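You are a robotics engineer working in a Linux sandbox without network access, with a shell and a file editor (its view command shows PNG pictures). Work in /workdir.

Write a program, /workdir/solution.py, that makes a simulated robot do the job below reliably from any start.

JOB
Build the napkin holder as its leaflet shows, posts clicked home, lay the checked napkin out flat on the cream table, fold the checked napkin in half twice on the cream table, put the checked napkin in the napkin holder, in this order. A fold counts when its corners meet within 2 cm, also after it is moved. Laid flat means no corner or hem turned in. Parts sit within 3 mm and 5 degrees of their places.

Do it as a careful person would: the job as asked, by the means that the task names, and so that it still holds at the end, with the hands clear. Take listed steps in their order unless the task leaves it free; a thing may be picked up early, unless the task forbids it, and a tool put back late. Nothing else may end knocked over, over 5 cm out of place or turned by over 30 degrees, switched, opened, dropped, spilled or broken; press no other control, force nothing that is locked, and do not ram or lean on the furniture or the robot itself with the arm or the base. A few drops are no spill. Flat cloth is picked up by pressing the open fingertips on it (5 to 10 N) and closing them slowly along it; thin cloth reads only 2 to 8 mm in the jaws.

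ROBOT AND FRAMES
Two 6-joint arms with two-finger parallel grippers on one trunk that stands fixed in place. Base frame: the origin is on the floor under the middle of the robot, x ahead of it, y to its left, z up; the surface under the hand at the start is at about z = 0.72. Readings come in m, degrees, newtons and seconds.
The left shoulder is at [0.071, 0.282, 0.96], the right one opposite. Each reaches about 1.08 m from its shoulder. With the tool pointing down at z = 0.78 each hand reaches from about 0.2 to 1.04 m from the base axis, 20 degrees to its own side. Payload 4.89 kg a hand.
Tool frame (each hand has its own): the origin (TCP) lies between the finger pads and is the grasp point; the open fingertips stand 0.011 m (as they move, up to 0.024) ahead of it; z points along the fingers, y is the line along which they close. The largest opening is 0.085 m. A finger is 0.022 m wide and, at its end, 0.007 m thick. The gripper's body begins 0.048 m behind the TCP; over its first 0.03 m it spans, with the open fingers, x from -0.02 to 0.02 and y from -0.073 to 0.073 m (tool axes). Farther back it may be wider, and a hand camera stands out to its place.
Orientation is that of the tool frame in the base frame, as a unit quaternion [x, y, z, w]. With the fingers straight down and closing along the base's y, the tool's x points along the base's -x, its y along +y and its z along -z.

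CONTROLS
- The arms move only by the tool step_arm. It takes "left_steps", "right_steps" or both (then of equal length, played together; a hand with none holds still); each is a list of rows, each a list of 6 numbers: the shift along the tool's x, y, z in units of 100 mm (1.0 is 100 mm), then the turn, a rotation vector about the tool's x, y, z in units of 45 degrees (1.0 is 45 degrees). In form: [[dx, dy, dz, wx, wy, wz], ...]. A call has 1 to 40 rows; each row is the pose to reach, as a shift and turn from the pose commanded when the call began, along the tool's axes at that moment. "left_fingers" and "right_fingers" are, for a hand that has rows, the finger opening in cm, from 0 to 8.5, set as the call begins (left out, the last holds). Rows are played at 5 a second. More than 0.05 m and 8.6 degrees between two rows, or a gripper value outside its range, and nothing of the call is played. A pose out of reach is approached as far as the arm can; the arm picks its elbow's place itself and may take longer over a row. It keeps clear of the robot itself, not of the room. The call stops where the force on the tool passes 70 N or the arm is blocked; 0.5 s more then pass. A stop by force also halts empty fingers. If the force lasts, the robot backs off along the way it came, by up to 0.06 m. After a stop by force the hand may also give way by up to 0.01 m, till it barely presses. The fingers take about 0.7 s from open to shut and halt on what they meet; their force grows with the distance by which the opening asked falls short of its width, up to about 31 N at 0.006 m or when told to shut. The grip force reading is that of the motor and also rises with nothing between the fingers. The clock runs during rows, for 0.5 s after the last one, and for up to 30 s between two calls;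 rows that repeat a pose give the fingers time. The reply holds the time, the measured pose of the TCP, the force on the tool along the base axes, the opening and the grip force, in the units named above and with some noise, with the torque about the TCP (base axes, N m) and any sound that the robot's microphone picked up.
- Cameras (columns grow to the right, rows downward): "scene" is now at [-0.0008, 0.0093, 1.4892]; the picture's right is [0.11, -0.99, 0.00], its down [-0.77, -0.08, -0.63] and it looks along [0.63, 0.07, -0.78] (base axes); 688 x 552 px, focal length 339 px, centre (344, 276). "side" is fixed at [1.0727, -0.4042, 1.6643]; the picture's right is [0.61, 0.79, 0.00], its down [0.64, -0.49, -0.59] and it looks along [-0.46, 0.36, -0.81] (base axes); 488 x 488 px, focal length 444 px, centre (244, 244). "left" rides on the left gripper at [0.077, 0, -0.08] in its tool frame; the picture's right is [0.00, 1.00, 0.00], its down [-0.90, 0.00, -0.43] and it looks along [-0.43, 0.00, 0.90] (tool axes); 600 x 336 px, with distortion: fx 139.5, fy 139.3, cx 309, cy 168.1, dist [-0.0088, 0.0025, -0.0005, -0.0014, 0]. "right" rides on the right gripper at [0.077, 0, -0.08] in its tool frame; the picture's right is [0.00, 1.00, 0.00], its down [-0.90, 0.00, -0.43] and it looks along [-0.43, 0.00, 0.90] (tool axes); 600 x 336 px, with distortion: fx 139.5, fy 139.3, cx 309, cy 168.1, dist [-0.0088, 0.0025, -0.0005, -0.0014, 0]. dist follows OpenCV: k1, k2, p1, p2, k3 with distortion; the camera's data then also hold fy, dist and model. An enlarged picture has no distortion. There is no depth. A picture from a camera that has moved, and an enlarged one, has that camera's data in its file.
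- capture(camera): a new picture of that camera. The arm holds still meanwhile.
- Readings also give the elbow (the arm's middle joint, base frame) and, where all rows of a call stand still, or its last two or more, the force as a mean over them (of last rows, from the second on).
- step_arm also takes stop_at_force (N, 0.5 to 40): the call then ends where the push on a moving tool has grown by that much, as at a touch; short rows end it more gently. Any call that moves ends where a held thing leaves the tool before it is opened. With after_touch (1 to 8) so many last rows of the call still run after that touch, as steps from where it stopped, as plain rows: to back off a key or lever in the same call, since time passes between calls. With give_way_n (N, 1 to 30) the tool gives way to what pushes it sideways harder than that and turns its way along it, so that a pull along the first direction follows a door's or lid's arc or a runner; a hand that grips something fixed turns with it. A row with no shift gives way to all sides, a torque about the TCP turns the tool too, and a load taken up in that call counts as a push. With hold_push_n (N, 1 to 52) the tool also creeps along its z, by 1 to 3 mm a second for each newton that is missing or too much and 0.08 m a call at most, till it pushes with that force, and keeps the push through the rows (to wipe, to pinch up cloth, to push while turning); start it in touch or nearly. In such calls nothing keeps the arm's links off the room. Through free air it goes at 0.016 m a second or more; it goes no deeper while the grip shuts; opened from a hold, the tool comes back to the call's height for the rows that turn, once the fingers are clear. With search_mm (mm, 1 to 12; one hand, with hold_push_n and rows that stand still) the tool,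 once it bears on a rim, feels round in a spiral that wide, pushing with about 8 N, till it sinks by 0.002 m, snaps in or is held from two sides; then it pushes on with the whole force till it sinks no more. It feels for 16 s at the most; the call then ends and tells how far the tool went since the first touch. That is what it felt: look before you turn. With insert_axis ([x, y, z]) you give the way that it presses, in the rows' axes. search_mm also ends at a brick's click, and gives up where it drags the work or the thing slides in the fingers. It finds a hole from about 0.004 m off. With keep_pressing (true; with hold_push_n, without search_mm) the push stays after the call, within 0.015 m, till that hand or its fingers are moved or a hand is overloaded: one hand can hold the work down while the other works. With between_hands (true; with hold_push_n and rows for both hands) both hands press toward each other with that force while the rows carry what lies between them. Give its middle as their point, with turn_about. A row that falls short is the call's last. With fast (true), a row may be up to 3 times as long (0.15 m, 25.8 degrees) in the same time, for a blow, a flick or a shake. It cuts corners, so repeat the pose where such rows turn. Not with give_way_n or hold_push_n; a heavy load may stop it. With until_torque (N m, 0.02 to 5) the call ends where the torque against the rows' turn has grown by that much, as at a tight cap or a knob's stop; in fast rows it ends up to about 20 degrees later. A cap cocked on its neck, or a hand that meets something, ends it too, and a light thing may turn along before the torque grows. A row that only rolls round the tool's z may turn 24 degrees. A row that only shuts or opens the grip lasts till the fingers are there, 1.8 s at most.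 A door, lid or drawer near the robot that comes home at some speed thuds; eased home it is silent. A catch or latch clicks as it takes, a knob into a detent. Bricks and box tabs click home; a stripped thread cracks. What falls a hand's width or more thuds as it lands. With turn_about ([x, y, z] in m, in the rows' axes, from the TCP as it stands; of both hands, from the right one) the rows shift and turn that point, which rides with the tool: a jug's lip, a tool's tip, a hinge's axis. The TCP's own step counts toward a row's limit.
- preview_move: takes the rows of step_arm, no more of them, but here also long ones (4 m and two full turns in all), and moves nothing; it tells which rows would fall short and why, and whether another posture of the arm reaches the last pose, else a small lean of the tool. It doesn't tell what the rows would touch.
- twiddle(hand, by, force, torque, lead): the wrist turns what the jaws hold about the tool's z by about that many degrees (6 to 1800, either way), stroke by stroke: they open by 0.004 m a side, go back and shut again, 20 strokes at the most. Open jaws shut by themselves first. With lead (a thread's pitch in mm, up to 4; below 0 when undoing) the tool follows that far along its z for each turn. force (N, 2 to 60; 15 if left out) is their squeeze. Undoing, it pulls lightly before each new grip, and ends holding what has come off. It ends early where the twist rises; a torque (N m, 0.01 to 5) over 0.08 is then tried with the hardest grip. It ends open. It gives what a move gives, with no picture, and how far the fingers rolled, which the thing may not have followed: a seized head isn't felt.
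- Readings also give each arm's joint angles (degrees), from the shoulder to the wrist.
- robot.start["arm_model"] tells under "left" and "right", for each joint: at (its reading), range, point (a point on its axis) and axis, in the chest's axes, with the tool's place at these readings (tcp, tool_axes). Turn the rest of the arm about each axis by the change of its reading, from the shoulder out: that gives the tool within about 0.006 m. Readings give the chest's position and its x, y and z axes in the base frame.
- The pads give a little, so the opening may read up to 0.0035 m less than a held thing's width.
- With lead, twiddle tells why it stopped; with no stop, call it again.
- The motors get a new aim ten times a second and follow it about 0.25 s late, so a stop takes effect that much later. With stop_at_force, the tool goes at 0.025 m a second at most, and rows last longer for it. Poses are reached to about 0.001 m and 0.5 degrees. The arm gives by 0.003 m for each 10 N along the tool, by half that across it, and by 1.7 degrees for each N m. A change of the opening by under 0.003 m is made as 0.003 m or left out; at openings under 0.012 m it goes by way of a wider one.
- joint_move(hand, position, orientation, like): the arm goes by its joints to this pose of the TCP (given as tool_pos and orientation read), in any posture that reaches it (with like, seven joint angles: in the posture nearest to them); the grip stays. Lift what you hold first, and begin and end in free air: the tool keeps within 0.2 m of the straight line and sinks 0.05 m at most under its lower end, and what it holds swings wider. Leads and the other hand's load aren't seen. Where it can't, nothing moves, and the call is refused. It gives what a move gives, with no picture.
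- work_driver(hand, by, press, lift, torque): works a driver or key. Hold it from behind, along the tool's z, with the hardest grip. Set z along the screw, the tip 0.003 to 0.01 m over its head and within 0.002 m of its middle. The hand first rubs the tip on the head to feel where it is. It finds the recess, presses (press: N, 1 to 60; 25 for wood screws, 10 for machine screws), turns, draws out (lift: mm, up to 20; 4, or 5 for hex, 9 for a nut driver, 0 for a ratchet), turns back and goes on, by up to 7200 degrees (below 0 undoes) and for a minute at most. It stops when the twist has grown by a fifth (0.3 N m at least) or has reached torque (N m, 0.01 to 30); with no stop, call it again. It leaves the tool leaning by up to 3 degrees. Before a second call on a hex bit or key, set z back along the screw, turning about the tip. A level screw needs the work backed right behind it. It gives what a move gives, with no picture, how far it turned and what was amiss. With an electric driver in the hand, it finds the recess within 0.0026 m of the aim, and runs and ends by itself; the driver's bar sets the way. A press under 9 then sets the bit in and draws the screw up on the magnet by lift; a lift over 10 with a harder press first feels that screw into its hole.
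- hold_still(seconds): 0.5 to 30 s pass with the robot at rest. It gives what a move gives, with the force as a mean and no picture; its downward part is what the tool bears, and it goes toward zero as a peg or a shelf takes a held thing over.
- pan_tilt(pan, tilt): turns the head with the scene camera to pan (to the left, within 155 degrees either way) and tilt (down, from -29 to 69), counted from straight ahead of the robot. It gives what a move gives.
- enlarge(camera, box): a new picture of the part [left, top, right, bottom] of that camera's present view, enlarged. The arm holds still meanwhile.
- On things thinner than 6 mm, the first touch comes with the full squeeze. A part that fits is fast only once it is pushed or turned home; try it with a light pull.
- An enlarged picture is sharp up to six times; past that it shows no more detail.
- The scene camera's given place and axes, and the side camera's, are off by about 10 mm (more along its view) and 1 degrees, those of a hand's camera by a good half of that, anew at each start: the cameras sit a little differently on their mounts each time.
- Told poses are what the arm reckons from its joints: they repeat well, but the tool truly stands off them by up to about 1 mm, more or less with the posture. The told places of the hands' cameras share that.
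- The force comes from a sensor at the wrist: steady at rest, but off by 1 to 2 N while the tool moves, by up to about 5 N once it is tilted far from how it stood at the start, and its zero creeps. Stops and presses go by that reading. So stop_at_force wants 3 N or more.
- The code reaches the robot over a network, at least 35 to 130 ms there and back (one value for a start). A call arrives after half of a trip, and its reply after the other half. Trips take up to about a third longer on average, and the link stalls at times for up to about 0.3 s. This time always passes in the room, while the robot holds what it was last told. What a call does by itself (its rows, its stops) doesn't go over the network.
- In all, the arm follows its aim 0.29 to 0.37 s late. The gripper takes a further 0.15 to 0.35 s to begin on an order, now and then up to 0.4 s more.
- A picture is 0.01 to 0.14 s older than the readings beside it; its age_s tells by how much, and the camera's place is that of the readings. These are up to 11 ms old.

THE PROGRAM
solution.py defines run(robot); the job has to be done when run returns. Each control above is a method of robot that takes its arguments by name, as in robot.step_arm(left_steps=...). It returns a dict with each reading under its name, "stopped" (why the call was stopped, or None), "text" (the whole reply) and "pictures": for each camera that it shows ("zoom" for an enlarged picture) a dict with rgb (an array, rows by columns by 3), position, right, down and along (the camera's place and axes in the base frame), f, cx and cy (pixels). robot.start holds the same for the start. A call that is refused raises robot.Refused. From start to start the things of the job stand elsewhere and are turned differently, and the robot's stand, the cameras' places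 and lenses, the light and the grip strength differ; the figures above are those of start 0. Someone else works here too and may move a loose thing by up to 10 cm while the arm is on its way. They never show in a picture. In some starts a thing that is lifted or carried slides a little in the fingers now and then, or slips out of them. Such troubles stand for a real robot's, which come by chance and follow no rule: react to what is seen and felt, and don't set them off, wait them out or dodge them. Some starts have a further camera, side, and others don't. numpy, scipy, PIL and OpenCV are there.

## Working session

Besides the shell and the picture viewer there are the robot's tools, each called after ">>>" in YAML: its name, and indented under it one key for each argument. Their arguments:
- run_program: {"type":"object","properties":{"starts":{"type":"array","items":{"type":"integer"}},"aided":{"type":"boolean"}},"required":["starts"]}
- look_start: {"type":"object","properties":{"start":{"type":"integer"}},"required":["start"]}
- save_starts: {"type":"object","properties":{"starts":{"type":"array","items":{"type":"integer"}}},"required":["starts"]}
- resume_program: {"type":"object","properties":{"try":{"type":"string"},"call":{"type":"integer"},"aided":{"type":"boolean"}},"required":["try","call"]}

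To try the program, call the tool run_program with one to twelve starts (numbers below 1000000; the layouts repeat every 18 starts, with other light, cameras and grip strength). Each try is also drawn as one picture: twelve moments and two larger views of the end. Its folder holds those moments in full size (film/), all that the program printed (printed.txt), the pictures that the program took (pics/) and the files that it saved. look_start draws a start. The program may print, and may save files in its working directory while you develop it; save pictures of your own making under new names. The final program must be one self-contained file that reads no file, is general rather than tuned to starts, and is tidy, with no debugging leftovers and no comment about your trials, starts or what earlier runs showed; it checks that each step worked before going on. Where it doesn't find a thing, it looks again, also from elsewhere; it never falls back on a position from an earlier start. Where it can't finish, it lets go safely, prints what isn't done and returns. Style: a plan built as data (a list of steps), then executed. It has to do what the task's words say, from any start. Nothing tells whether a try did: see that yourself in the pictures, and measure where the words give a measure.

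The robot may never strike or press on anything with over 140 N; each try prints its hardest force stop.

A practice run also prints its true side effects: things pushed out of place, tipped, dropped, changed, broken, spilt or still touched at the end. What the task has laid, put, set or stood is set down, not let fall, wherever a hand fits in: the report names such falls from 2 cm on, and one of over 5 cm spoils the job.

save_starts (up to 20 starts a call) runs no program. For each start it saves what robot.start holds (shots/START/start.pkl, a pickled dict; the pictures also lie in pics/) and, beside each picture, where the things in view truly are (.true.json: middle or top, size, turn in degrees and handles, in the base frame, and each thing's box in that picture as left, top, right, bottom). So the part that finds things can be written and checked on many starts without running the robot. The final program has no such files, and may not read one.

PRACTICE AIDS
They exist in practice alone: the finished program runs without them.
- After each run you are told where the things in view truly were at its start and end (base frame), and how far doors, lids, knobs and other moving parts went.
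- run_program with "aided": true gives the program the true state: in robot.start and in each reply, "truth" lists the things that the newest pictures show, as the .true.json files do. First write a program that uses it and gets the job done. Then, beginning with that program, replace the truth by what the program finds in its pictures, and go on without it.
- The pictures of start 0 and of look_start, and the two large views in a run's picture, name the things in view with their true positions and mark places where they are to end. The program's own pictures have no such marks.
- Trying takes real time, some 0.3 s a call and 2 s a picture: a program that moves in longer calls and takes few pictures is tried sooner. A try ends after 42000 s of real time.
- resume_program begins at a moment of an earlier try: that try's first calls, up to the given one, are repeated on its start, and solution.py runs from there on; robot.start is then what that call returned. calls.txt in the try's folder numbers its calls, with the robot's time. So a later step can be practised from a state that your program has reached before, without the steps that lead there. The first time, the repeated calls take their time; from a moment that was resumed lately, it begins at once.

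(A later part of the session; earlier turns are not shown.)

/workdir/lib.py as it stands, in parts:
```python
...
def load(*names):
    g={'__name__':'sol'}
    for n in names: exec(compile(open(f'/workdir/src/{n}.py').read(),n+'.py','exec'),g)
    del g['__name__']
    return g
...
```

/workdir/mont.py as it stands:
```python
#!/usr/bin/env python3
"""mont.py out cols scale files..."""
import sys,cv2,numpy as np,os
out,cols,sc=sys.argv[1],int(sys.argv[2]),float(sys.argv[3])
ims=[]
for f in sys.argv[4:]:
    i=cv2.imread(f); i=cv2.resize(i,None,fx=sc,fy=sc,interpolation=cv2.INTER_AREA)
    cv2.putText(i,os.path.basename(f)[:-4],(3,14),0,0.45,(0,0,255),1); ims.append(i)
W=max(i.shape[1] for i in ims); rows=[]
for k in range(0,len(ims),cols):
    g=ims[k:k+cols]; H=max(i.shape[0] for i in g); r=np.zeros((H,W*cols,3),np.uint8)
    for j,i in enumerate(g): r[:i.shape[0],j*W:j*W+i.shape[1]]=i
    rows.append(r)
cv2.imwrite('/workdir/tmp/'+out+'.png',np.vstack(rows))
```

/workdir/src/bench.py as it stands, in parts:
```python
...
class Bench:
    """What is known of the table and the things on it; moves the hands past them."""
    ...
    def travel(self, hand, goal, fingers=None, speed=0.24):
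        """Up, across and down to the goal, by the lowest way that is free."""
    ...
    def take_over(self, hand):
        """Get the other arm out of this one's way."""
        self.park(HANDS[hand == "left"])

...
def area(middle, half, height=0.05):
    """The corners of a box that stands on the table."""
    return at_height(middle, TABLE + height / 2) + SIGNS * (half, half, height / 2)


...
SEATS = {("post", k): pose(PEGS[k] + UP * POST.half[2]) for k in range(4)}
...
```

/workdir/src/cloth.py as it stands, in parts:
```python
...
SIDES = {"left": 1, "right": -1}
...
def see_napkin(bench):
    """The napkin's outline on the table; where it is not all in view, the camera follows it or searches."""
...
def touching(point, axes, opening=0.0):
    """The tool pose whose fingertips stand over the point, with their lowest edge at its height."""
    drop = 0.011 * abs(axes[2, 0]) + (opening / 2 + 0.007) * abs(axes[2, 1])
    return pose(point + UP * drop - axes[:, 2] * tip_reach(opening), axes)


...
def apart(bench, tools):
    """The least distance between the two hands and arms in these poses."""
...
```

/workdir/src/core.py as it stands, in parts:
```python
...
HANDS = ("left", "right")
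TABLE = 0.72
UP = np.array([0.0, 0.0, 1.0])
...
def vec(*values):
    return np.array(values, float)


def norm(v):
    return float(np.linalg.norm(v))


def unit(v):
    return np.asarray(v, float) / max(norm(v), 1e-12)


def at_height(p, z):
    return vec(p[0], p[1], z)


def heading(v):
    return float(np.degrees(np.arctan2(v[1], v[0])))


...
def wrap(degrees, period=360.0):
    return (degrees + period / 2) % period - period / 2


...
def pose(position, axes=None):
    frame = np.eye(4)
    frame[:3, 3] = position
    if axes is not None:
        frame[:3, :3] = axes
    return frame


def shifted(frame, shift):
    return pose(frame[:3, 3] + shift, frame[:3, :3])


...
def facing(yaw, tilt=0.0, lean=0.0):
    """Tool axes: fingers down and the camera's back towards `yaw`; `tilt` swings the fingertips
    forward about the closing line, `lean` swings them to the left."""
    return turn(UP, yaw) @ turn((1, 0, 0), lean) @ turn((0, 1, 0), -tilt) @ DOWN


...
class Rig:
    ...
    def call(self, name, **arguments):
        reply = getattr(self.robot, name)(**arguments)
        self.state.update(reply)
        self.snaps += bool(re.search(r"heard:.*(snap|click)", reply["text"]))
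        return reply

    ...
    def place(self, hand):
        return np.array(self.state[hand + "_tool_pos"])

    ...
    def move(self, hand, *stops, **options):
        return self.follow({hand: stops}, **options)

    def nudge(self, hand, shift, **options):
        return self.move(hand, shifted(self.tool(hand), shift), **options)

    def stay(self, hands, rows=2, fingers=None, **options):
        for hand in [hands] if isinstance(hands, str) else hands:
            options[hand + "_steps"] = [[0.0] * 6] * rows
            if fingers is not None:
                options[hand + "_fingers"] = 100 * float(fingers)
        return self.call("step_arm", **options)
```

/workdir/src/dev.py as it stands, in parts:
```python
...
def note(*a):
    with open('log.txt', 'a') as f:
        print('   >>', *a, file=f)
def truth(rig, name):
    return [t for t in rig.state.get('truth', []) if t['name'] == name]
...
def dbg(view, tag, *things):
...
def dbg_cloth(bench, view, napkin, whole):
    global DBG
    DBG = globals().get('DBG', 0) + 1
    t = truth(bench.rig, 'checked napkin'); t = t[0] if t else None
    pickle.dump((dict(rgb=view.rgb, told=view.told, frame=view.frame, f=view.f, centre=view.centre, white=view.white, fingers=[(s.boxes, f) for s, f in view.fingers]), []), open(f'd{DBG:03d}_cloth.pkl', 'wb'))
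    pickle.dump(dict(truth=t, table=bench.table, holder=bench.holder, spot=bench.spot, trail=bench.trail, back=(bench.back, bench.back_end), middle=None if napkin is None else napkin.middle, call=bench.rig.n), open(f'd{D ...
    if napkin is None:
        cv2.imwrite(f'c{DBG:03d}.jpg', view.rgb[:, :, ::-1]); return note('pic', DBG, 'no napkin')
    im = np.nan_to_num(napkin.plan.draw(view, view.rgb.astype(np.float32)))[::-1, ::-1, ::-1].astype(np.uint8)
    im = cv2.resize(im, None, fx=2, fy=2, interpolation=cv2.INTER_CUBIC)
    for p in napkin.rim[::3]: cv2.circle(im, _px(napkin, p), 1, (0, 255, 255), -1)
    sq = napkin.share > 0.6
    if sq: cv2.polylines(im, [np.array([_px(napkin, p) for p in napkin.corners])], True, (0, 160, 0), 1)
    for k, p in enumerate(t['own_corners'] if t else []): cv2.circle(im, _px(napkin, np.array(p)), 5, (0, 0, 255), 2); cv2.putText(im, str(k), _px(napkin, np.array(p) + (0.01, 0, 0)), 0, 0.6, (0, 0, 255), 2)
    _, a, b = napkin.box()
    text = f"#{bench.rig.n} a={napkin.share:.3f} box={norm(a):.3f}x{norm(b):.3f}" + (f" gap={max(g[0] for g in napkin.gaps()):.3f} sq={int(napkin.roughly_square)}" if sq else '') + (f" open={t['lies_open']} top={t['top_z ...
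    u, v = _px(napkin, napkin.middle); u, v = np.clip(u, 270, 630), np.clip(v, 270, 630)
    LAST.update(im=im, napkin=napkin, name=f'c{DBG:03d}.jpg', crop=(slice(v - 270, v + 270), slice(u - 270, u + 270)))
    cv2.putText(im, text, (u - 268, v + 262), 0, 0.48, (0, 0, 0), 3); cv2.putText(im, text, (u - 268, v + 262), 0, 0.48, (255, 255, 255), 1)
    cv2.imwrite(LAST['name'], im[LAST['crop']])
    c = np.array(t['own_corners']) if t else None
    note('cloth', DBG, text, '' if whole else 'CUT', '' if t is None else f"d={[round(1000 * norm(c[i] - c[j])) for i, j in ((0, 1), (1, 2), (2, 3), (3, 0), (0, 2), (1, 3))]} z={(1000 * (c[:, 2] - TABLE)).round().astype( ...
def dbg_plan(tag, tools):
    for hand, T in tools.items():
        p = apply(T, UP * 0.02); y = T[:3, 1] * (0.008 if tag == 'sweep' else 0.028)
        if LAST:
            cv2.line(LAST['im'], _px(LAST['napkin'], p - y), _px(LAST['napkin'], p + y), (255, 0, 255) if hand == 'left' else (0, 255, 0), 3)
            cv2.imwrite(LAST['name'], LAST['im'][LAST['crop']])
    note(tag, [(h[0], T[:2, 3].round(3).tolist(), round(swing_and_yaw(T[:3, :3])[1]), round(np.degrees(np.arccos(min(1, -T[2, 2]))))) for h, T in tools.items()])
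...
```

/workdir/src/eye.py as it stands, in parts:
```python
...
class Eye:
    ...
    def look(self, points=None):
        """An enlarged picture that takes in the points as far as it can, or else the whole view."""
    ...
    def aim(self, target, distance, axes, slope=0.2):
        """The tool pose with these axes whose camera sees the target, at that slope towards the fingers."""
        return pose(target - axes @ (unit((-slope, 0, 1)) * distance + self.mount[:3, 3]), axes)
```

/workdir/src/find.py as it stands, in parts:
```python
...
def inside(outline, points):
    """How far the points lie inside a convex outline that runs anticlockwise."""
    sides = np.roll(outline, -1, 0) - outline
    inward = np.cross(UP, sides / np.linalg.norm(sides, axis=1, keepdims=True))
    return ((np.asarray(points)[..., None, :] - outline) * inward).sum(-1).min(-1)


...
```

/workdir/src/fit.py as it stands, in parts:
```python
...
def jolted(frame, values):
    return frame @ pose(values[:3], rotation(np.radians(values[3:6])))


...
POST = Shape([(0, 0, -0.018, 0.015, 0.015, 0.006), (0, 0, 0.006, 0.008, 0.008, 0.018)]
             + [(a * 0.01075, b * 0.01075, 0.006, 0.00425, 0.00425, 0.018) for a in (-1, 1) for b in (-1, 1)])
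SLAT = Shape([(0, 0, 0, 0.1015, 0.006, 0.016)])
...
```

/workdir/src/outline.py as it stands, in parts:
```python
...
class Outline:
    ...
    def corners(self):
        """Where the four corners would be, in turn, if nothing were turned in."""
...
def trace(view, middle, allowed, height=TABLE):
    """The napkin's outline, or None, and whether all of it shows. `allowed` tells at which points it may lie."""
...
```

View /workdir/tmp/out.png

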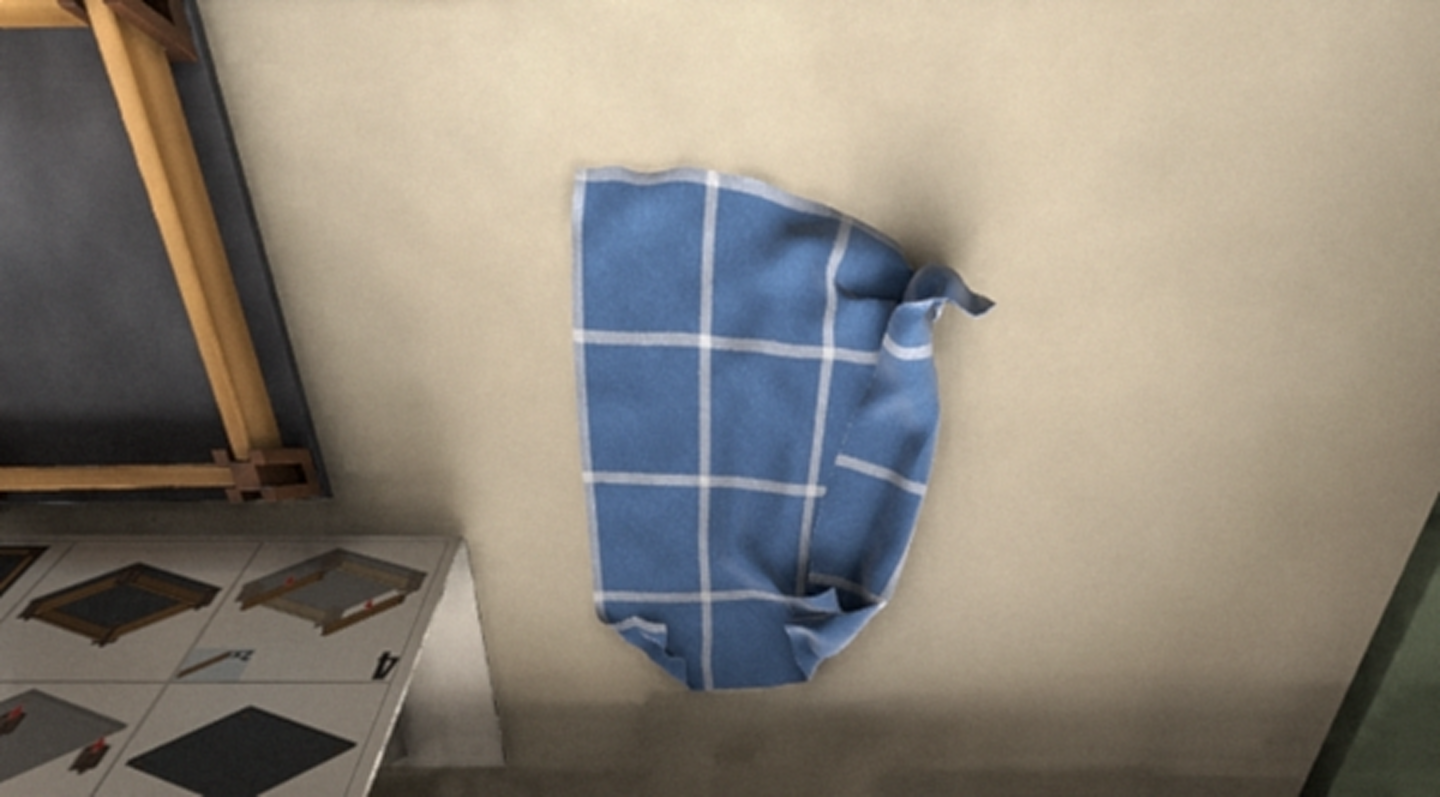

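```bash
cd /workdir; cat src/cl1.py src/e15.py; cat mk.py mkdev.sh; sed -n 315,320p runs/032_start25/calls.txt | cut -c1-200; python3 -c "
import pickle
s=pickle.load(open('runs/032_start25/d066_state.pk','rb')); print(s)"; grep -n "calib" runs/032_start25/log.txt | cut -c1-200; sed -n '/^#402 /,/^#410 /p' runs/032_start25/log.txt | cut -c1-260
```

```text
SIDE = 0.33
def corners(rig):
    return np.array(truth(rig, 'checked napkin')[0]['own_corners'])
def tip_pose(point, axes, opening):
    "tool pose whose lowest fingertip edge is at the point's height, fingertip middle above the point"
    return pose(point + UP * 0.011 * abs(axes[2, 0]) - axes[:, 2] * tip_reach(opening), axes)
def pinch(rig, frames, opening=0.06, push=6):
    rig.follow({h: [shifted(F, UP * 0.09), shifted(F, UP * 0.007)] for h, F in frames.items()}, fingers=opening)
    rig.stay(list(frames), 5, hold_push_n=push)
    rig.stay(list(frames), 2, fingers=0, hold_push_n=push)
    note('pinch', [rig.opening(h) for h in frames])
    return min(rig.opening(h) for h in frames) > 0.0005
def shift2(rig, *shifts, hands=HANDS, **k):
    return rig.follow({h: [shifted(rig.tool(h), s) for s in shifts] for h in hands}, **k)
def taut(rig, extra=0.03, force=3):
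    e = unit(rig.place('left') - rig.place('right'))
    rig.follow({'left': [shifted(rig.tool('left'), e * extra)], 'right': [shifted(rig.tool('right'), -e * extra)]}, stop_at_force=force)
    s = norm(rig.place('left') - rig.place('right')); note('span', s, rig.force('left'), rig.force('right')); return s
def tell(rig, tag):
    t = truth(rig, 'checked napkin')
    if t:
        c = np.array(t[0]['own_corners'])
        note(tag, t[0]['own_corners'], 'open', t[0]['lies_open'], 'top', t[0]['top_z'], 'sides', np.linalg.norm(c - np.roll(c, -1, 0), axis=1).round(3))
def top(rig, W, tag, rad=0.22, z=1.1):
    rig.follow({'left': [shifted(rig.tool('left'), UP * 0.08), pose(vec(W[0] + 0.08, W[1], z), facing(0, 0))],
                'right': [shifted(rig.tool('right'), UP * 0.08), pose(vec(0.45, -0.4, 1.0), facing(0))]}, fingers=0.085)
    snap(rig, 'left', at_height(W, TABLE), rad, tag); tell(rig, tag)
def tips(rig, tag, hands=HANDS, rad=0.05):
    for h in hands:
        snap(rig, h, apply(rig.tool(h), vec(0, 0, 0.02)), rad, tag + h[0])
def side(rig, p, rad, tag):
    snap(rig, 'scene', p, rad, tag); tell(rig, tag)
def pair_at(mid, e, half, axes):
    return {h: tip_pose(mid + e * half * s, axes[h], 0) for h, s in (('left', 1), ('right', -1))}
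def run2(rig, stops, **k):
    return rig.follow({h: [s[h] for s in stops] for h in HANDS}, **k)
def flat_round(rig, a, b, body, W, inset=0.045, opening=0.06, back=0.014):
    "a, b: corners; returns with the cloth laid and still held just above the table"
    a, b = at_height(a, TABLE), at_height(b, TABLE)
    if a[1] + 0.3 * a[0] < b[1] + 0.3 * b[0]: a, b = b, a
    e = unit(a - b); n = np.cross(e, UP); s = -np.sign(n @ (body - a)); n = n * s
    ax = facing(heading(e) - 90)
    if not pinch(rig, {'left': tip_pose(a - e * inset - n * back, ax, opening), 'right': tip_pose(b + e * inset - n * back, ax, opening)}, opening): print('miss')
    tips(rig, 'pinched')
    half = norm(rig.place('left') - rig.place('right')) / 2
    X, Y = vec(s, 0, 0), vec(0, 1, 0); axes = {h: facing(0) for h in HANDS}
    shift2(rig, UP * 0.33)
    run2(rig, [pair_at(at_height(W - X * 0.22, TABLE + 0.34), Y, half, axes)])
    half = taut(rig, 0.04) / 2 - 0.002
    side(rig, at_height(W - X * 0.22, TABLE + 0.2), 0.22, 'hang')
    run2(rig, [pair_at(at_height(W + X * x, TABLE + z), Y, half, axes) for x, z in ((-0.22, 0.32), (-0.17, 0.29), (0.10, 0.03), (0.15, 0.02))], speed=0.15)
    return X, Y
def run(robot):
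    rig = Rig(robot)
    X, Y = vec(1, 0, 0), vec(0, 1, 0)
    rig.move('right', pose(vec(0.55, -0.25, 0.95), facing(0)), pose(vec(0.42, 0.1, 0.80), facing(20, 50)) if 0 else pose(vec(0.5, -0.16, 0.87), facing(55, 55)))
    edge = vec(0.664, 0.2, TABLE)
    o, lean = 0.04, 48
    ax = facing(0, 0, -lean)
    low = ax[:, 1] * (-1 if ax[2, 1] > 0 else 1)
    def at(p): return pose(p - low * (o / 2 + 0.007) - ax[:, 2] * tip_reach(o), ax)
    rig.move('left', at(edge + Y * 0.04 + UP * 0.08), at(edge + Y * 0.03 + UP * 0.008), fingers=o)
    rig.nudge('left', -UP * 0.015, speed=0.02, stop_at_force=3)
    note(rig.place('left') - at(edge + Y * 0.03)[:3, 3], rig.force('left'))
    z = rig.place('left')[2] - at(edge)[2, 3] + 0.001
    tips(rig, 'pre', ['left'], 0.05)
    rig.move('left', at(edge - Y * 0.012 + UP * z), speed=0.03)
    tips(rig, 'under', ['left'], 0.05); tell(rig, 'under')
    rig.stay('left', 4, fingers=0)
    note(rig.opening('left'))
    tips(rig, 'shut', ['left'], 0.05); tell(rig, 'shut')
    mid = at_height(rig.place('left'), TABLE) - Y * 0.075
    rig.move('left', *[tip_pose(mid + Y * x + UP * z, facing(0, 0, -t), 0) for x, z, t in ((0.04, 0.06, 35), (-0.04, 0.19, 0))], speed=0.1)
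    snap(rig, 'right', mid + UP * 0.12, 0.13, 'hangR'); tell(rig, 'hang')
    rig.move('left', *[tip_pose(mid + Y * x + UP * z, facing(0, 0, -t), 0) for x, z, t in ((-0.075, 0.155, 0), (-0.06, 0.125, 0), (0.035, 0.04, 15), (0.06, 0.02, 25))], speed=0.1)
    rig.stay('left', 4, fingers=0.02)
    shift2(rig, Y * 0.02 + UP * 0.045, Y * 0.02 + UP * 0.08, speed=0.1, hands=['left'])
    snap(rig, 'right', mid, 0.1, 'offR')
    top(rig, mid, 'top', rad=0.14, z=1.0)
#!/usr/bin/env python3
import sys
open('/workdir/solution.py','w').write('\n'.join(open('/workdir/src/'+n+'.py').read() for n in sys.argv[1:]))
compile(open('/workdir/solution.py').read(),'solution.py','exec')
./mk.py core eye fit find outline bench build cloth dev main
315 601.3 s step_arm
316 603.3 s step_arm
317 603.5 s enlarge
318 608.1 s step_arm
319 612.9 s step_arm
320 614.1 s step_arm
{'truth': {'name': 'checked napkin', 'centre': [0.551, 0.088, 0.728], 'corners': [[0.383, -0.038, 0.722], [0.646, -0.053, 0.721], [0.705, 0.113, 0.725], [0.451, 0.202, 0.745]], 'top_z': 0.783, 'own_corners': [[0.383, -0.038, 0.722], [0.459, 0.205, 0.77], [0.632, 0.091, 0.739], [0.654, 0.001, 0.734]], 'lies_open': 0.61}, 'table': array([[ 0.18538369,  0.56512664,  0.72      ],
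       [ 0.18538369, -1.00487306,  0.72      ],
       [ 0.75538369, -1.00487306,  0.72      ],
       [ 0.75538369,  0.56512664,  0.72      ]]), 'holder': array([[ 0.99996125, -0.00880367,  0.        ,  0.4377353 ],
       [ 0.00880367,  0.99996125,  0.        , -0.35903942],
       [ 0.        ,  0.        ,  1.        ,  0.732     ],
       [ 0.        ,  0.        ,  0.        ,  1.        ]]), 'spot': array([0.56056785, 0.0454093 , 0.72      ]), 'trail': array([-1., -0., -0.]), 'back': (np.float64(0.5843807794540742), np.float64(-0.15459069585243904)), 'middle': array([0.54537618, 0.06420983, 0.723     ]), 'call': 317}
15:   >> calib left 4 [   4.1469    5.4059   -7.8594 -190.698   -40.039   -85.3929    8.4399    5.0384  821.8622] 0.9467416405677795
25:   >> calib right 4 [   2.787     4.8578    2.6948 -376.9835  200.3743   34.5756   -0.3623    0.126  -588.3429] 0.9421346783638
#402 t=839.1 real=2187 step_arm {'left_steps': 6, 'left_fingers': 1.4000000000000001} | l [0.6286, 0.0926, 0.8041] F[-0.9, -0.5, 1.0] o=0.0145 g=0.0 
#403 t=840.3 real=2188 step_arm {'left_steps': 2} | l [0.6281, 0.0931, 0.7696] F[-1.0, 0.0, -0.1] o=0.0145 g=0.2 
#404 t=842.1 real=2193 step_arm {'stop_at_force': 6, 'left_steps': 5} | l [0.628, 0.0931, 0.7461] F[-0.5, -0.6, 0.1] o=0.0145 g=0.0 
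#405 t=843.7 real=2201 step_arm {'hold_push_n': 6, 'left_steps': 4} | l [0.628, 0.0933, 0.7452] F[-0.1, -1.7, 6.2] o=0.0145 g=0.1 
#406 t=847.7 real=2223 step_arm {'hold_push_n': 6, 'left_steps': 12, 'left_fingers': 8.4} | l [0.6627, 0.0998, 0.7321] F[-1.9, 1.2, 7.1] o=0.0845 g=2.7 
#407 t=849.0 real=2229 step_arm {'left_steps': 3} | l [0.6617, 0.0998, 0.787] F[-0.4, 0.2, 0.2] o=0.0833 g=0.0 stopped in row 3 (left hand): the held thing left the tool; the commanded pose is now the measured one
   >> sweep [('l', [0.677, 0.102], -79, 0)]
#408 t=850.4 real=2231 step_arm {'left_steps': 3, 'left_fingers': 1.4000000000000001} | l [0.6769, 0.1025, 0.8041] F[0.1, -0.3, 0.2] o=0.014 g=0.1 
#409 t=851.6 real=2232 step_arm {'left_steps': 2} | l [0.6771, 0.1023, 0.7686] F[-0.8, -0.4, 0.7] o=0.014 g=0.2 
#410 t=853.4 real=2237 step_arm {'stop_at_force': 6, 'left_steps': 5} | l [0.6769, 0.1023, 0.7466] F[0.1, -0.7, 0.8] o=0.014 g=0.1 
```

```bash
cd /workdir; cat > src/rs.py <<'E'
class Revived:
    def __init__(self, robot, start): self._r, self.start = robot, start
    def __getattr__(self, n): return getattr(self._r, n)
def revive(robot, run, number):
    "a Bench as it was at picture `number` of that run"
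    s = pickle.load(open(f'/workdir/runs/{run}/d{number:03d}_state.pk', 'rb'))
    start = dict(pickle.load(open('/workdir/shots/0/start.pkl', 'rb'))); start.update({k: v for k, v in robot.start.items() if k != 'pictures'})
    if 'eyes' not in s:
        start['pictures'] = {h: robot.capture(camera=h)['pictures'][h] for h in HANDS}
    bench = Bench(Revived(robot, start))
    if 'eyes' in s:
        for h in HANDS:
            e = bench.eyes[h]; e.mount, e.trim, e.white, e.lens.f, e.lens.centre = s['eyes'][h]
        bench.fitted = {k: POST if k[0] == 'post' else SLAT for k in s['fitted']}
        for k, v in s['more'].items(): setattr(bench, k, v)
    else:
        for l in open(f'/workdir/runs/{run}/log.txt'):
            if '>> calib' in l:
                bench.eyes[l.split()[2]].trim = jolted(np.eye(4), np.array(l.split('[')[1].split(']')[0].split(), float) / 1000)
        bench.fitted = {k: POST if k[0] == 'post' else SLAT for k in SEATS}
    bench.table, bench.holder, bench.spot, bench.trail = s['table'], s['holder'], s['spot'], s['trail']
    bench.back, bench.back_end = s['back']
    bench.napkin = None if s['middle'] is None else at_height(s['middle'], TABLE)
    return bench
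def peek(bench, hand, middle, distance=0.4):
    "picture of the napkin by this hand, leaving the other where it is"
    keep = bench.take_over; bench.take_over = lambda h: None
    try:
        side = SIDES[hand]
        tool = bench.eyes[hand].aim(middle, distance, facing(0, 0, -side * 25), 0.07)
        bench.travel(hand, tool, fingers=0.085)
        view = bench.eyes[hand].look(area(middle, 0.24, 0))
    finally:
        bench.take_over = keep
    napkin, whole = trace(view, middle, lambda p: inside(bench.table, p) > -0.02)
    dbg_cloth(bench, view, napkin, whole)
    return napkin
E
python3 - <<'E'
import re
s=open('/workdir/src/dev.py').read()
s=s.replace("middle=None if napkin is None else napkin.middle, call=bench.rig.n)","middle=None if napkin is None else napkin.middle, call=bench.rig.n, fitted=list(bench.fitted), eyes={h: (e.mount, e.trim, e.white, e.lens.f, e.lens.centre) for h, e in bench.eyes.items()}, more={k: v for k, v in vars(bench).items() if k not in ('rig', 'eyes', 'fitted', 'loose', 'load')})")
open('/workdir/src/dev.py','w').write(s)
E
cat > src/e16.py <<'E'
def pin(bench, hand, point):
    side = SIDES[hand]
    axes = facing(-90 * side, 25)
    tool = touching(point, axes, 0.06)
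    bench.travel(hand, shifted(tool, UP * 0.05), fingers=0.06)
    bench.rig.move(hand, shifted(tool, UP * 0.012), speed=0.1)
    bench.rig.move(hand, shifted(tool, -UP * 0.01), speed=0.02, stop_at_force=8)
    bench.rig.stay(hand, 3, hold_push_n=14, keep_pressing=True)
    return tool
def stroke(bench, hand, a, b, mode, opening, push=3, other=None):
    rig = bench.rig
    yaw = heading(b - a) + (180 if mode == 'x' else 90)
    yaw = wrap(yaw) if mode == 'x' else wrap(yaw, 180)
    axes = facing(yaw)
    tool = touching(a, axes, opening)
    dbg_plan('sweep', {hand: tool}); dbg_plan('sweep', {hand: shifted(tool, b - a)})
    note('apart', apart(bench, {hand: tool, HANDS[hand == 'left']: rig.tool(HANDS[hand == 'left'])}))
    bench.travel(hand, shifted(tool, UP * 0.05), fingers=opening)
    rig.move(hand, shifted(tool, UP * 0.012), speed=0.1)
    rig.move(hand, shifted(tool, -UP * 0.005), speed=0.02, stop_at_force=3)
    rig.nudge(hand, b - a, speed=0.06, hold_push_n=push)
    rig.nudge(hand, UP * 0.06, speed=0.12)
def run(robot):
    bench = revive(robot, '032_start25', 66); rig = bench.rig
    P = lambda x, y: vec(x, y, TABLE)
    mid = P(0.56, 0.11)
    see_napkin(bench)
    for k, dy in enumerate((-0.06, 0.06)):
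        hand = 'left' if rig.place('left')[1] < 0.6 else 'right'
        bench.travel(hand, bench.eyes[hand].aim(P(0.56, 0.11 + dy), 0.27, facing(0), 0.07), fingers=0.085)
        dbg(bench.eyes[hand].look(area(mid, 0.11, 0)), 'near')
    bench.travel('left', pose(vec(0.5, 0.35, 0.95), facing(-90)))
    pin(bench, 'right', P(0.51, 0.0))
    peek(bench, 'left', mid)
    stroke(bench, 'left', P(0.545, 0.095), P(0.575, 0.32), 'x', 0.05)
    peek(bench, 'left', mid)
    stroke(bench, 'left', P(0.465, 0.115), P(0.39, 0.33), 'y', 0.02)
    peek(bench, 'left', mid)
    stroke(bench, 'left', P(0.585, 0.085), P(0.74, 0.29), 'x', 0.02)
    peek(bench, 'left', mid)
    rig.nudge('right', UP * 0.06)
    see_napkin(bench)
E
./mk.py core eye fit find outline bench build cloth dev rs e16
```

```text
(no output)
```

>>> resume_program:
  try: "032_start25"
  call: 317
  aided: true

```text
start 25: the program crashed; ended at 624 s after 15 calls; force stops 0; side effects: nh napkin is still touched; picture: runs/033_start25/film.png
truly, at the start (base frame, m): oak slat middle [0.28, -0.111, 0.736], turned -94.0 degrees; oak slat middle [0.234, -0.118, 0.736], turned 96.0 degrees; oak slat middle [0.431, -0.274, 0.736], turned -1.0 degrees; oak slat middle [0.463, -0.315, 0.736], turned 0.0 degrees; grooved post middle [0.349, -0.465, 0.735], turned 113.0 degrees; grooved post middle [0.281, -0.339, 0.735], turned -110.0 degrees; grooved post middle [0.453, -0.394, 0.735], turned -45.0 degrees; grooved post middle [0.252, -0.271, 0.735], turned 173.0 degrees; checked napkin middle [0.447, 0.315, 0.741], its own corners [[0.399, 0.328, 0.722], [0.473, 0.229, 0.721], [0.461, 0.373, 0.746], [0.404, 0.431, 0.722]], 21% lying open; cream table top [0.535, -0.42, 0.72], turned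 -90.0 degrees; napkin holder top [0.44, -0.105, 0.732], turned -90.0 degrees; napkin holder leaflet middle [0.684, -0.355, 0.853], turned -91.0 degrees; napkin holder middle [0.44, -0.105, 0.73], turned -90.0 degrees
truly, at the end (base frame, m): oak slat middle [0.437, -0.249, 0.76], turned -180.0 degrees; oak slat middle [0.437, -0.47, 0.76], turned -180.0 degrees; oak slat middle [0.327, -0.36, 0.76], turned -90.0 degrees; oak slat middle [0.546, -0.358, 0.76], turned 90.0 degrees; grooved post middle [0.548, -0.469, 0.756], turned -180.0 degrees; grooved post middle [0.326, -0.25, 0.756], turned 1.0 degrees; grooved post middle [0.546, -0.249, 0.756], turned -179.0 degrees; grooved post middle [0.328, -0.47, 0.756], turned 90.0 degrees; checked napkin middle [0.551, 0.088, 0.728], its own corners [[0.383, -0.038, 0.722], [0.459, 0.205, 0.77], [0.632, 0.091, 0.739], [0.654, 0.001, 0.734]], 61% lying open; cream table top [0.535, -0.42, 0.72], turned -90.0 degrees; napkin holder top [0.437, -0.36, 0.732], turned -90.0 degrees; napkin holder middle [0.437, -0.36, 0.73], turned -90.0 degrees; napkin holder leaflet middle [0.684, -0.355, 0.853], turned -91.0 degrees
Traceback (most recent call last):
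  File "solution.py", line 2082, in run
    peek(bench, 'left', mid)
    ~~~~^^^^^^^^^^^^^^^^^^^^
  File "solution.py", line 2046, in peek
    dbg_cloth(bench, view, napkin, whole)
    ~~~~~~~~~^^^^^^^^^^^^^^^^^^^^^^^^^^^^
  File "solution.py", line 1984, in dbg_cloth
    pickle.dump(dict(truth=t, table=bench.table, holder=bench.holder, spot=bench.spot, trail=bench.trail, back=(bench.back, bench.back_end), middle=None if napkin is None else napkin.middle, call=bench.rig.n, fitted=list(bench.fitted), eyes={h: (e.mount, e.trim, e.white, e.lens.f, e.lens.centre) for h, e in bench.eyes.items()}, more={k: v for k, v in vars(bench).items() if k not in ('rig', 'eyes', 'fitted', 'loose', 'load')}), open(f'd{DBG:03d}_state.pk', 'wb'))
    ~~~~~~~~~~~^^^^^^^^^^^^^^^^^^^^^^^^^^^^^^^^^^^^^^^^^^^^^^^^^^^^^^^^^^^^^^^^^^^^^^^^^^^^^^^^^^^^^^^^^^^^^^^^^^^^^^^^^^^^^^^^^^^^^^^^^^^^^^^^^^^^^^^^^^^^^^^^^^^^^^^^^^^^^^^^^^^^^^^^^^^^^^^^^^^^^^^^^^^^^^^^^^^^^^^^^^^^^^^^^^^^^^^^^^^^^^^^^^^^^^^^^^^^^^^^^^^^^^^^^^^^^^^^^^^^^^^^^^^^^^^^^^^^^^^^^^^^^^^^^^^^^^^^^^^^^^^^^^^^^^^^^^^^^^^^^^^^^^^^^^^^^^^^^^^^^^^^^^^^^^^^^^^^^^^^^^^^^^^^^^^^^^^^^^^^^^^^^^^^^^^^^^^^^^^^^^^^^^^^^^^^^^^^^^^^^^^^^^^^^^^^^^^^^^^^^^^^^^^^^^^
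_pickle.PicklingError: Can't pickle <class '<run_path>.Bench'>: import of module '<run_path>' failed
```

```bash
cd /workdir; python3 - <<'E'
s=open('src/rs.py').read()
s=s.replace("    keep = bench.take_over; bench.take_over = lambda h: None\n    try:\n        side","    if 1:\n        side").replace("    finally:\n        bench.take_over = keep\n","")
open('src/rs.py','w').write(s)
E
./mk.py core eye fit find outline bench build cloth dev rs e16
```

```text
(no output)
```

>>> resume_program:
  try: "032_start25"
  call: 317
  aided: true

```text
start 25: the program ran to its end; ended at 682 s after 40 calls; force stops 0; side effects: none; picture: runs/034_start25/film.png
truly, at the start (base frame, m): oak slat middle [0.28, -0.111, 0.736], turned -94.0 degrees; oak slat middle [0.234, -0.118, 0.736], turned 96.0 degrees; oak slat middle [0.431, -0.274, 0.736], turned -1.0 degrees; oak slat middle [0.463, -0.315, 0.736], turned 0.0 degrees; grooved post middle [0.349, -0.465, 0.735], turned 113.0 degrees; grooved post middle [0.281, -0.339, 0.735], turned -110.0 degrees; grooved post middle [0.453, -0.394, 0.735], turned -45.0 degrees; grooved post middle [0.252, -0.271, 0.735], turned 173.0 degrees; checked napkin middle [0.447, 0.315, 0.741], its own corners [[0.399, 0.328, 0.722], [0.473, 0.229, 0.721], [0.461, 0.373, 0.746], [0.404, 0.431, 0.722]], 21% lying open; cream table top [0.535, -0.42, 0.72], turned -90.0 degrees; napkin holder top [0.44, -0.105, 0.732], turned -90.0 degrees; napkin holder leaflet middle [0.684, -0.355, 0.853], turned -91.0 degrees; napkin holder middle [0.44, -0.105, 0.73], turned -90.0 degrees
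truly, at the end (base frame, m): oak slat middle [0.437, -0.249, 0.76], turned -180.0 degrees; oak slat middle [0.437, -0.47, 0.76], turned -180.0 degrees; oak slat middle [0.327, -0.36, 0.76], turned -90.0 degrees; oak slat middle [0.546, -0.358, 0.76], turned 90.0 degrees; grooved post middle [0.548, -0.469, 0.756], turned -180.0 degrees; grooved post middle [0.326, -0.25, 0.756], turned 1.0 degrees; grooved post middle [0.546, -0.249, 0.756], turned -179.0 degrees; grooved post middle [0.328, -0.47, 0.756], turned 90.0 degrees; checked napkin middle [0.589, 0.162, 0.722], its own corners [[0.426, -0.002, 0.721], [0.431, 0.282, 0.728], [0.743, 0.341, 0.721], [0.675, 0.076, 0.73]], 83% lying open; cream table top [0.535, -0.42, 0.72], turned -90.0 degrees; napkin holder top [0.437, -0.36, 0.732], turned -90.0 degrees; child t-shirt middle [0.457, -0.85, 0.742], its own corners (two of the hem, then the upper outer ends) [[0.407, -0.873, 0.723], [0.461, -0.844, 0.722], [0.49, -0.912, 0.721], [0.413, -0.735, 0.722]], the middle of its top edge [0.502, -0.815, 0.722], 22% lying open
```

```bash
cd /workdir; d=$(ls -d runs/* | tail -1); cut -c1-200 $d/log.txt | tail -52; ./mont.py out 3 0.9 $d/c[0-9]*.jpg
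```

```text
#3 t=607.3 real=5 step_arm {'left_steps': 4, 'left_fingers': 8.5} | l [0.6198, 0.05, 0.9094] F[0.5, -0.4, 0.8] o=0.0848 g=0.0 
#4 t=607.3 real=6 enlarge {'camera': 'left', 'box': [273, 31, 419, 165]} 
   >> pic 2 near
#5 t=608.8 real=7 step_arm {'left_steps': 3, 'left_fingers': 8.5} | l [0.6181, 0.1702, 0.9098] F[-0.4, 0.1, 0.1] o=0.0848 g=0.2 
#6 t=608.8 real=7 enlarge {'camera': 'left', 'box': [193, 30, 341, 165]} 
   >> pic 3 near
#7 t=612.0 real=10 step_arm {'left_steps': 11} | l [0.4989, 0.3496, 0.9513] F[-0.1, -0.2, 0.0] o=0.0848 g=0.1 
#8 t=616.4 real=13 step_arm {'right_steps': 18, 'right_fingers': 6.0} | r [0.5101, -0.0085, 0.7906] F[-0.5, -1.8, 1.8] o=0.0605 g=0.1 
#9 t=617.6 real=14 step_arm {'right_steps': 2} | r [0.511, -0.0081, 0.7537] F[-0.3, -2.1, 0.2] o=0.0605 g=0.0 
#10 t=619.4 real=20 step_arm {'stop_at_force': 8, 'right_steps': 6} | r [0.5101, -0.0077, 0.7425] F[-1.1, -2.9, 4.5] o=0.0592 g=0.7 stopped in row 6 (right hand): the force on the tool changed by as m
#11 t=620.8 real=26 step_arm {'hold_push_n': 14, 'keep_pressing': True, 'right_steps': 3} | r [0.5105, -0.0073, 0.7419] F[-2.2, -4.1, 11.4] o=0.06 g=3.0 
#12 t=624.0 real=40 step_arm {'left_steps': 12, 'left_fingers': 8.5} | l [0.6098, 0.2452, 1.0096] F[1.6, 1.1, 0.0] o=0.0848 g=0.1 
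#13 t=624.0 real=42 enlarge {'camera': 'left', 'box': [224, 0, 472, 206]} 
   >> cloth 4 #13 a=0.627 box=0.330x0.243 gap=0.094 sq=0 open=0.61 top=0.783  d=[259, 209, 93, 274, 281, 284] z=[2, 50, 19, 14]
   >> sweep [('l', [0.545, 0.095], -98, 0)]
   >> sweep [('l', [0.575, 0.32], -98, 0)]
   >> apart 0.05433506213389136
#14 t=628.2 real=59 step_arm {'left_steps': 14, 'left_fingers': 5.0} | l [0.5442, 0.0954, 0.7907] F[0.3, 0.0, -1.0] o=0.05 g=0.1 
#15 t=629.4 real=64 step_arm {'left_steps': 2} | l [0.5455, 0.0943, 0.7529] F[0.1, -0.2, 0.2] o=0.05 g=0.2 
#16 t=631.2 real=71 step_arm {'stop_at_force': 3, 'left_steps': 5} | l [0.5457, 0.0948, 0.7419] F[0.2, -0.3, 0.4] o=0.05 g=0.1 stopped in row 5 (left hand): the force on the tool changed by as much as
#17 t=635.8 real=95 step_arm {'hold_push_n': 3, 'left_steps': 19} | l [0.5756, 0.3202, 0.7419] F[-0.1, -2.3, 2.9] o=0.05 g=0.2 
#18 t=637.2 real=100 step_arm {'left_steps': 3} | l [0.5759, 0.3196, 0.8016] F[0.5, -0.7, -1.0] o=0.05 g=0.2 
#19 t=640.8 real=112 step_arm {'left_steps': 14, 'left_fingers': 8.5} | l [0.6099, 0.2452, 1.0092] F[1.2, 0.1, -0.1] o=0.0848 g=0.0 
#20 t=640.8 real=113 enlarge {'camera': 'left', 'box': [223, 0, 470, 206]} 
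   >> cloth 5 #20 a=0.786 box=0.342x0.300 gap=0.088 sq=1 open=0.75 top=0.747  d=[298, 165, 237, 244, 330, 336] z=[4, 2, 2, 15]
   >> sweep [('l', [0.465, 0.115], 19, 0)]
   >> sweep [('l', [0.39, 0.33], 19, 0)]
   >> apart 0.048614541298669184
#21 t=643.8 real=123 step_arm {'left_steps': 7, 'left_fingers': 2.0} | l [0.4641, 0.114, 0.7935] F[0.3, -0.8, -0.2] o=0.0205 g=0.0 
#22 t=645.0 real=127 step_arm {'left_steps': 2} | l [0.4658, 0.1146, 0.7562] F[-0.4, -0.7, 0.0] o=0.0205 g=0.1 
#23 t=646.7 real=133 step_arm {'stop_at_force': 3, 'left_steps': 5} | l [0.4657, 0.1148, 0.7451] F[0.0, 0.0, 0.3] o=0.0205 g=0.1 stopped in row 5 (left hand): the force on the tool changed by as much 
#24 t=651.3 real=152 step_arm {'hold_push_n': 3, 'left_steps': 19} | l [0.39, 0.3302, 0.7438] F[-0.5, -2.9, 3.1] o=0.0205 g=0.1 
#25 t=652.7 real=156 step_arm {'left_steps': 3} | l [0.3895, 0.3301, 0.803] F[-0.4, -1.0, -1.1] o=0.0205 g=0.1 
#26 t=655.1 real=164 step_arm {'left_steps': 8, 'left_fingers': 8.5} | l [0.6091, 0.2444, 1.0098] F[0.6, -0.9, 0.2] o=0.0853 g=0.1 
#27 t=655.1 real=164 enlarge {'camera': 'left', 'box': [224, 0, 472, 206]} 
   >> cloth 6 #27 a=0.784 box=0.324x0.302 gap=0.080 sq=1 open=0.75 top=0.743  d=[278, 183, 237, 239, 340, 322] z=[1, 4, 2, 15]
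   >> sweep [('l', [0.585, 0.085], -127, 0)]
   >> sweep [('l', [0.74, 0.29], -127, 0)]
   >> apart 0.05669257952692211
#28 t=659.9 real=182 step_arm {'left_steps': 17, 'left_fingers': 2.0} | l [0.5856, 0.0851, 0.7944] F[0.7, -0.4, -0.3] o=0.0205 g=0.1 
#29 t=661.1 real=186 step_arm {'left_steps': 2} | l [0.5855, 0.0851, 0.7559] F[0.1, 0.0, 0.4] o=0.0205 g=0.1 
#30 t=662.8 real=192 step_arm {'stop_at_force': 3, 'left_steps': 5} | l [0.5853, 0.0852, 0.745] F[0.6, 0.0, 1.0] o=0.0205 g=0.3 stopped in row 5 (left hand): the force on the tool changed by as much a
#31 t=668.0 real=212 step_arm {'hold_push_n': 3, 'left_steps': 22} | l [0.7401, 0.2899, 0.7453] F[-2.6, -2.1, 2.5] o=0.0205 g=0.1 
#32 t=669.4 real=216 step_arm {'left_steps': 3} | l [0.7394, 0.2908, 0.8045] F[-0.1, -0.6, -0.9] o=0.0205 g=0.1 
#33 t=673.6 real=227 step_arm {'left_steps': 17, 'left_fingers': 8.5} | l [0.6101, 0.2444, 1.0085] F[0.4, -0.1, 0.4] o=0.0853 g=0.1 
#34 t=673.6 real=228 enlarge {'camera': 'left', 'box': [223, 0, 473, 206]} 
   >> cloth 7 #34 a=0.865 box=0.353x0.316 gap=0.060 sq=1 open=0.83 top=0.736 CUT d=[284, 317, 274, 259, 466, 319] z=[1, 8, 1, 10]
#35 t=675.5 real=232 step_arm {'right_steps': 2} | r [0.5113, -0.005, 0.7949] F[0.3, -1.7, 1.0] o=0.06 g=0.1 stopped in row 2 (right hand): the held thing left the tool; the commanded pose is now the 
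#36 t=679.9 real=236 step_arm {'right_steps': 18} | r [0.3308, -0.75, 1.0805] F[-0.1, -0.7, 1.3] o=0.06 g=0.0 
#37 t=681.7 real=237 step_arm {'left_steps': 5, 'left_fingers': 8.5} | l [0.5908, 0.0644, 1.0992] F[0.5, -0.2, -0.2] o=0.0853 g=0.0 
#38 t=681.7 real=237 enlarge {'camera': 'left', 'box': [197, 0, 415, 181]} 
   >> cloth 8 #38 a=0.867 box=0.352x0.316 gap=0.061 sq=1 open=0.83 top=0.737  d=[284, 318, 274, 261, 467, 319] z=[1, 8, 1, 10]
```

View /workdir/tmp/out.png

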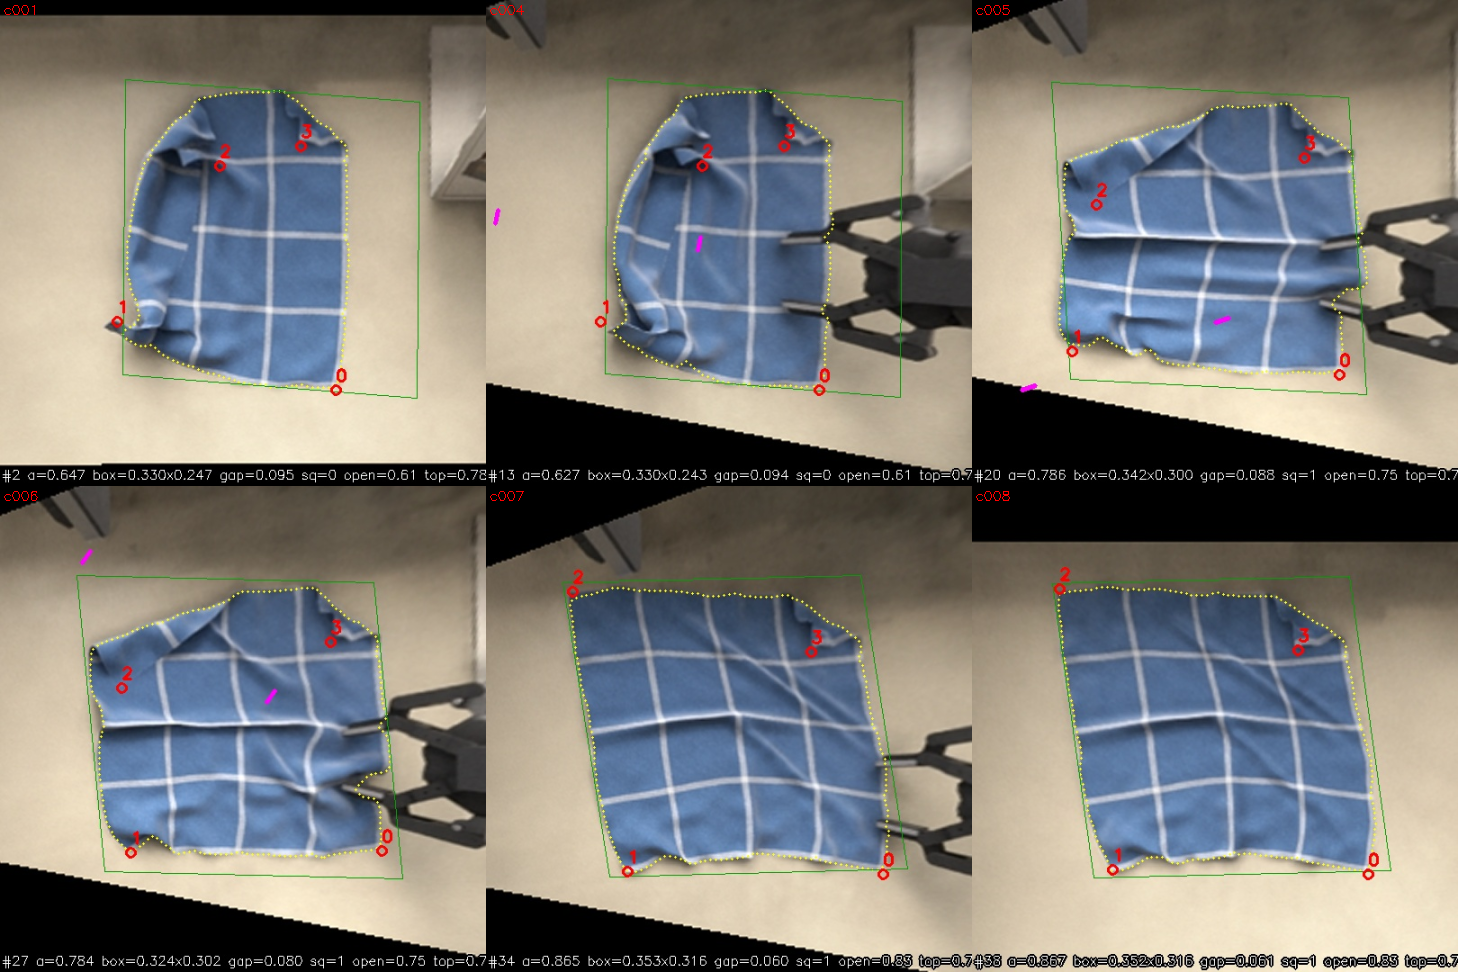

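```bash
cd /workdir
grep -n "def tip_reach" -A4 src/fit.py
cat > src/e17.py <<'E'
def pin(bench, hand, point, yaw=None):
    side = SIDES[hand]
    axes = facing(-90 * side if yaw is None else yaw, 25)
    tool = touching(point, axes, 0.06)
    bench.travel(hand, shifted(tool, UP * 0.05), fingers=0.06)
    bench.rig.move(hand, shifted(tool, UP * 0.012), speed=0.1)
    bench.rig.move(hand, shifted(tool, -UP * 0.01), speed=0.02, stop_at_force=8)
    return tool
def skim(bench, hand, lines, opening=0.025, gap=0.0035):
    rig = bench.rig
    for k, (a, b) in enumerate(lines):
        axes = facing(heading(b - a) + 180)
        tool = touching(a + UP * gap, axes, opening)
        dbg_plan('sweep', {hand: tool}); dbg_plan('sweep', {hand: shifted(tool, b - a)})
        if k == 0: bench.travel(hand, shifted(tool, UP * 0.05), fingers=opening)
        else: rig.move(hand, shifted(tool, UP * 0.045))
        rig.move(hand, shifted(tool, UP * 0.008), tool, tool, shifted(tool, b - a), shifted(tool, (b - a) * 1.05 + UP * 0.045), speed=0.1)
def run(robot):
    bench = revive(robot, '032_start25', 66); rig = bench.rig
    P = lambda x, y: vec(x, y, TABLE)
    mid = P(0.56, 0.11)
    see_napkin(bench)
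    bench.travel('left', pose(vec(0.5, 0.35, 0.95), facing(-90)))
    pin(bench, 'right', P(0.53, 0.02))
    skim(bench, 'left', [(P(0.555, 0.10), P(0.57, 0.31))])
    peek(bench, 'left', mid)
    skim(bench, 'left', [(P(0.49, 0.10), P(0.39, 0.31)), (P(0.59, 0.09), P(0.74, 0.29))])
    peek(bench, 'left', mid)
    rig.nudge('right', UP * 0.06)
    bench.travel('right', pose(vec(0.5, -0.3, 0.95), facing(90)))
    pin(bench, 'left', P(0.55, 0.12), -45)
    skim(bench, 'right', [(P(0.62, 0.04), P(0.73, -0.07))])
    rig.nudge('left', UP * 0.06)
    napkin = see_napkin(bench)
    t = truth(rig, 'checked napkin')[0]; c = np.array(t['own_corners'])
    k = int(np.argmax(c[:, 2])); out = unit(at_height(c[k] - c.mean(0), 0))
    hand = 'left' if c[k, 1] > 0 else 'right'
    bench.take_over(hand)
    for force, secs in ((5, 0), (25, 0), (5, 20)):
        c = np.array(truth(rig, 'checked napkin')[0]['own_corners'])
        tool = touching(at_height(napkin.corners[np.argmin(np.linalg.norm(napkin.corners - c[k], axis=1))], TABLE) - out * 0.018, facing(heading(out) + 180), 0.012)
        bench.travel(hand, shifted(tool, UP * 0.03 - out * 0.04), fingers=0.012)
        rig.move(hand, shifted(tool, UP * 0.005 - out * 0.04), shifted(tool, UP * 0.005), speed=0.05)
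        rig.move(hand, shifted(tool, -UP * 0.015), speed=0.02, stop_at_force=force)
        if secs: rig.call('hold_still', seconds=secs)
        rig.nudge(hand, UP * 0.06)
        napkin = see_napkin(bench) if 0 else napkin
        peek(bench, hand, mid)
E
./mk.py core eye fit find outline bench build cloth dev rs e17
```

```text
142:def tip_reach(opening):
143-    """How far the fingertips stand ahead of the TCP."""
144-    return float(np.interp(opening, (0.02, 0.035, 0.045, 0.06, 0.07, 0.085), (TIP, 0.0235, 0.022, 0.019, 0.016, 0.011)))
145-
146-
```

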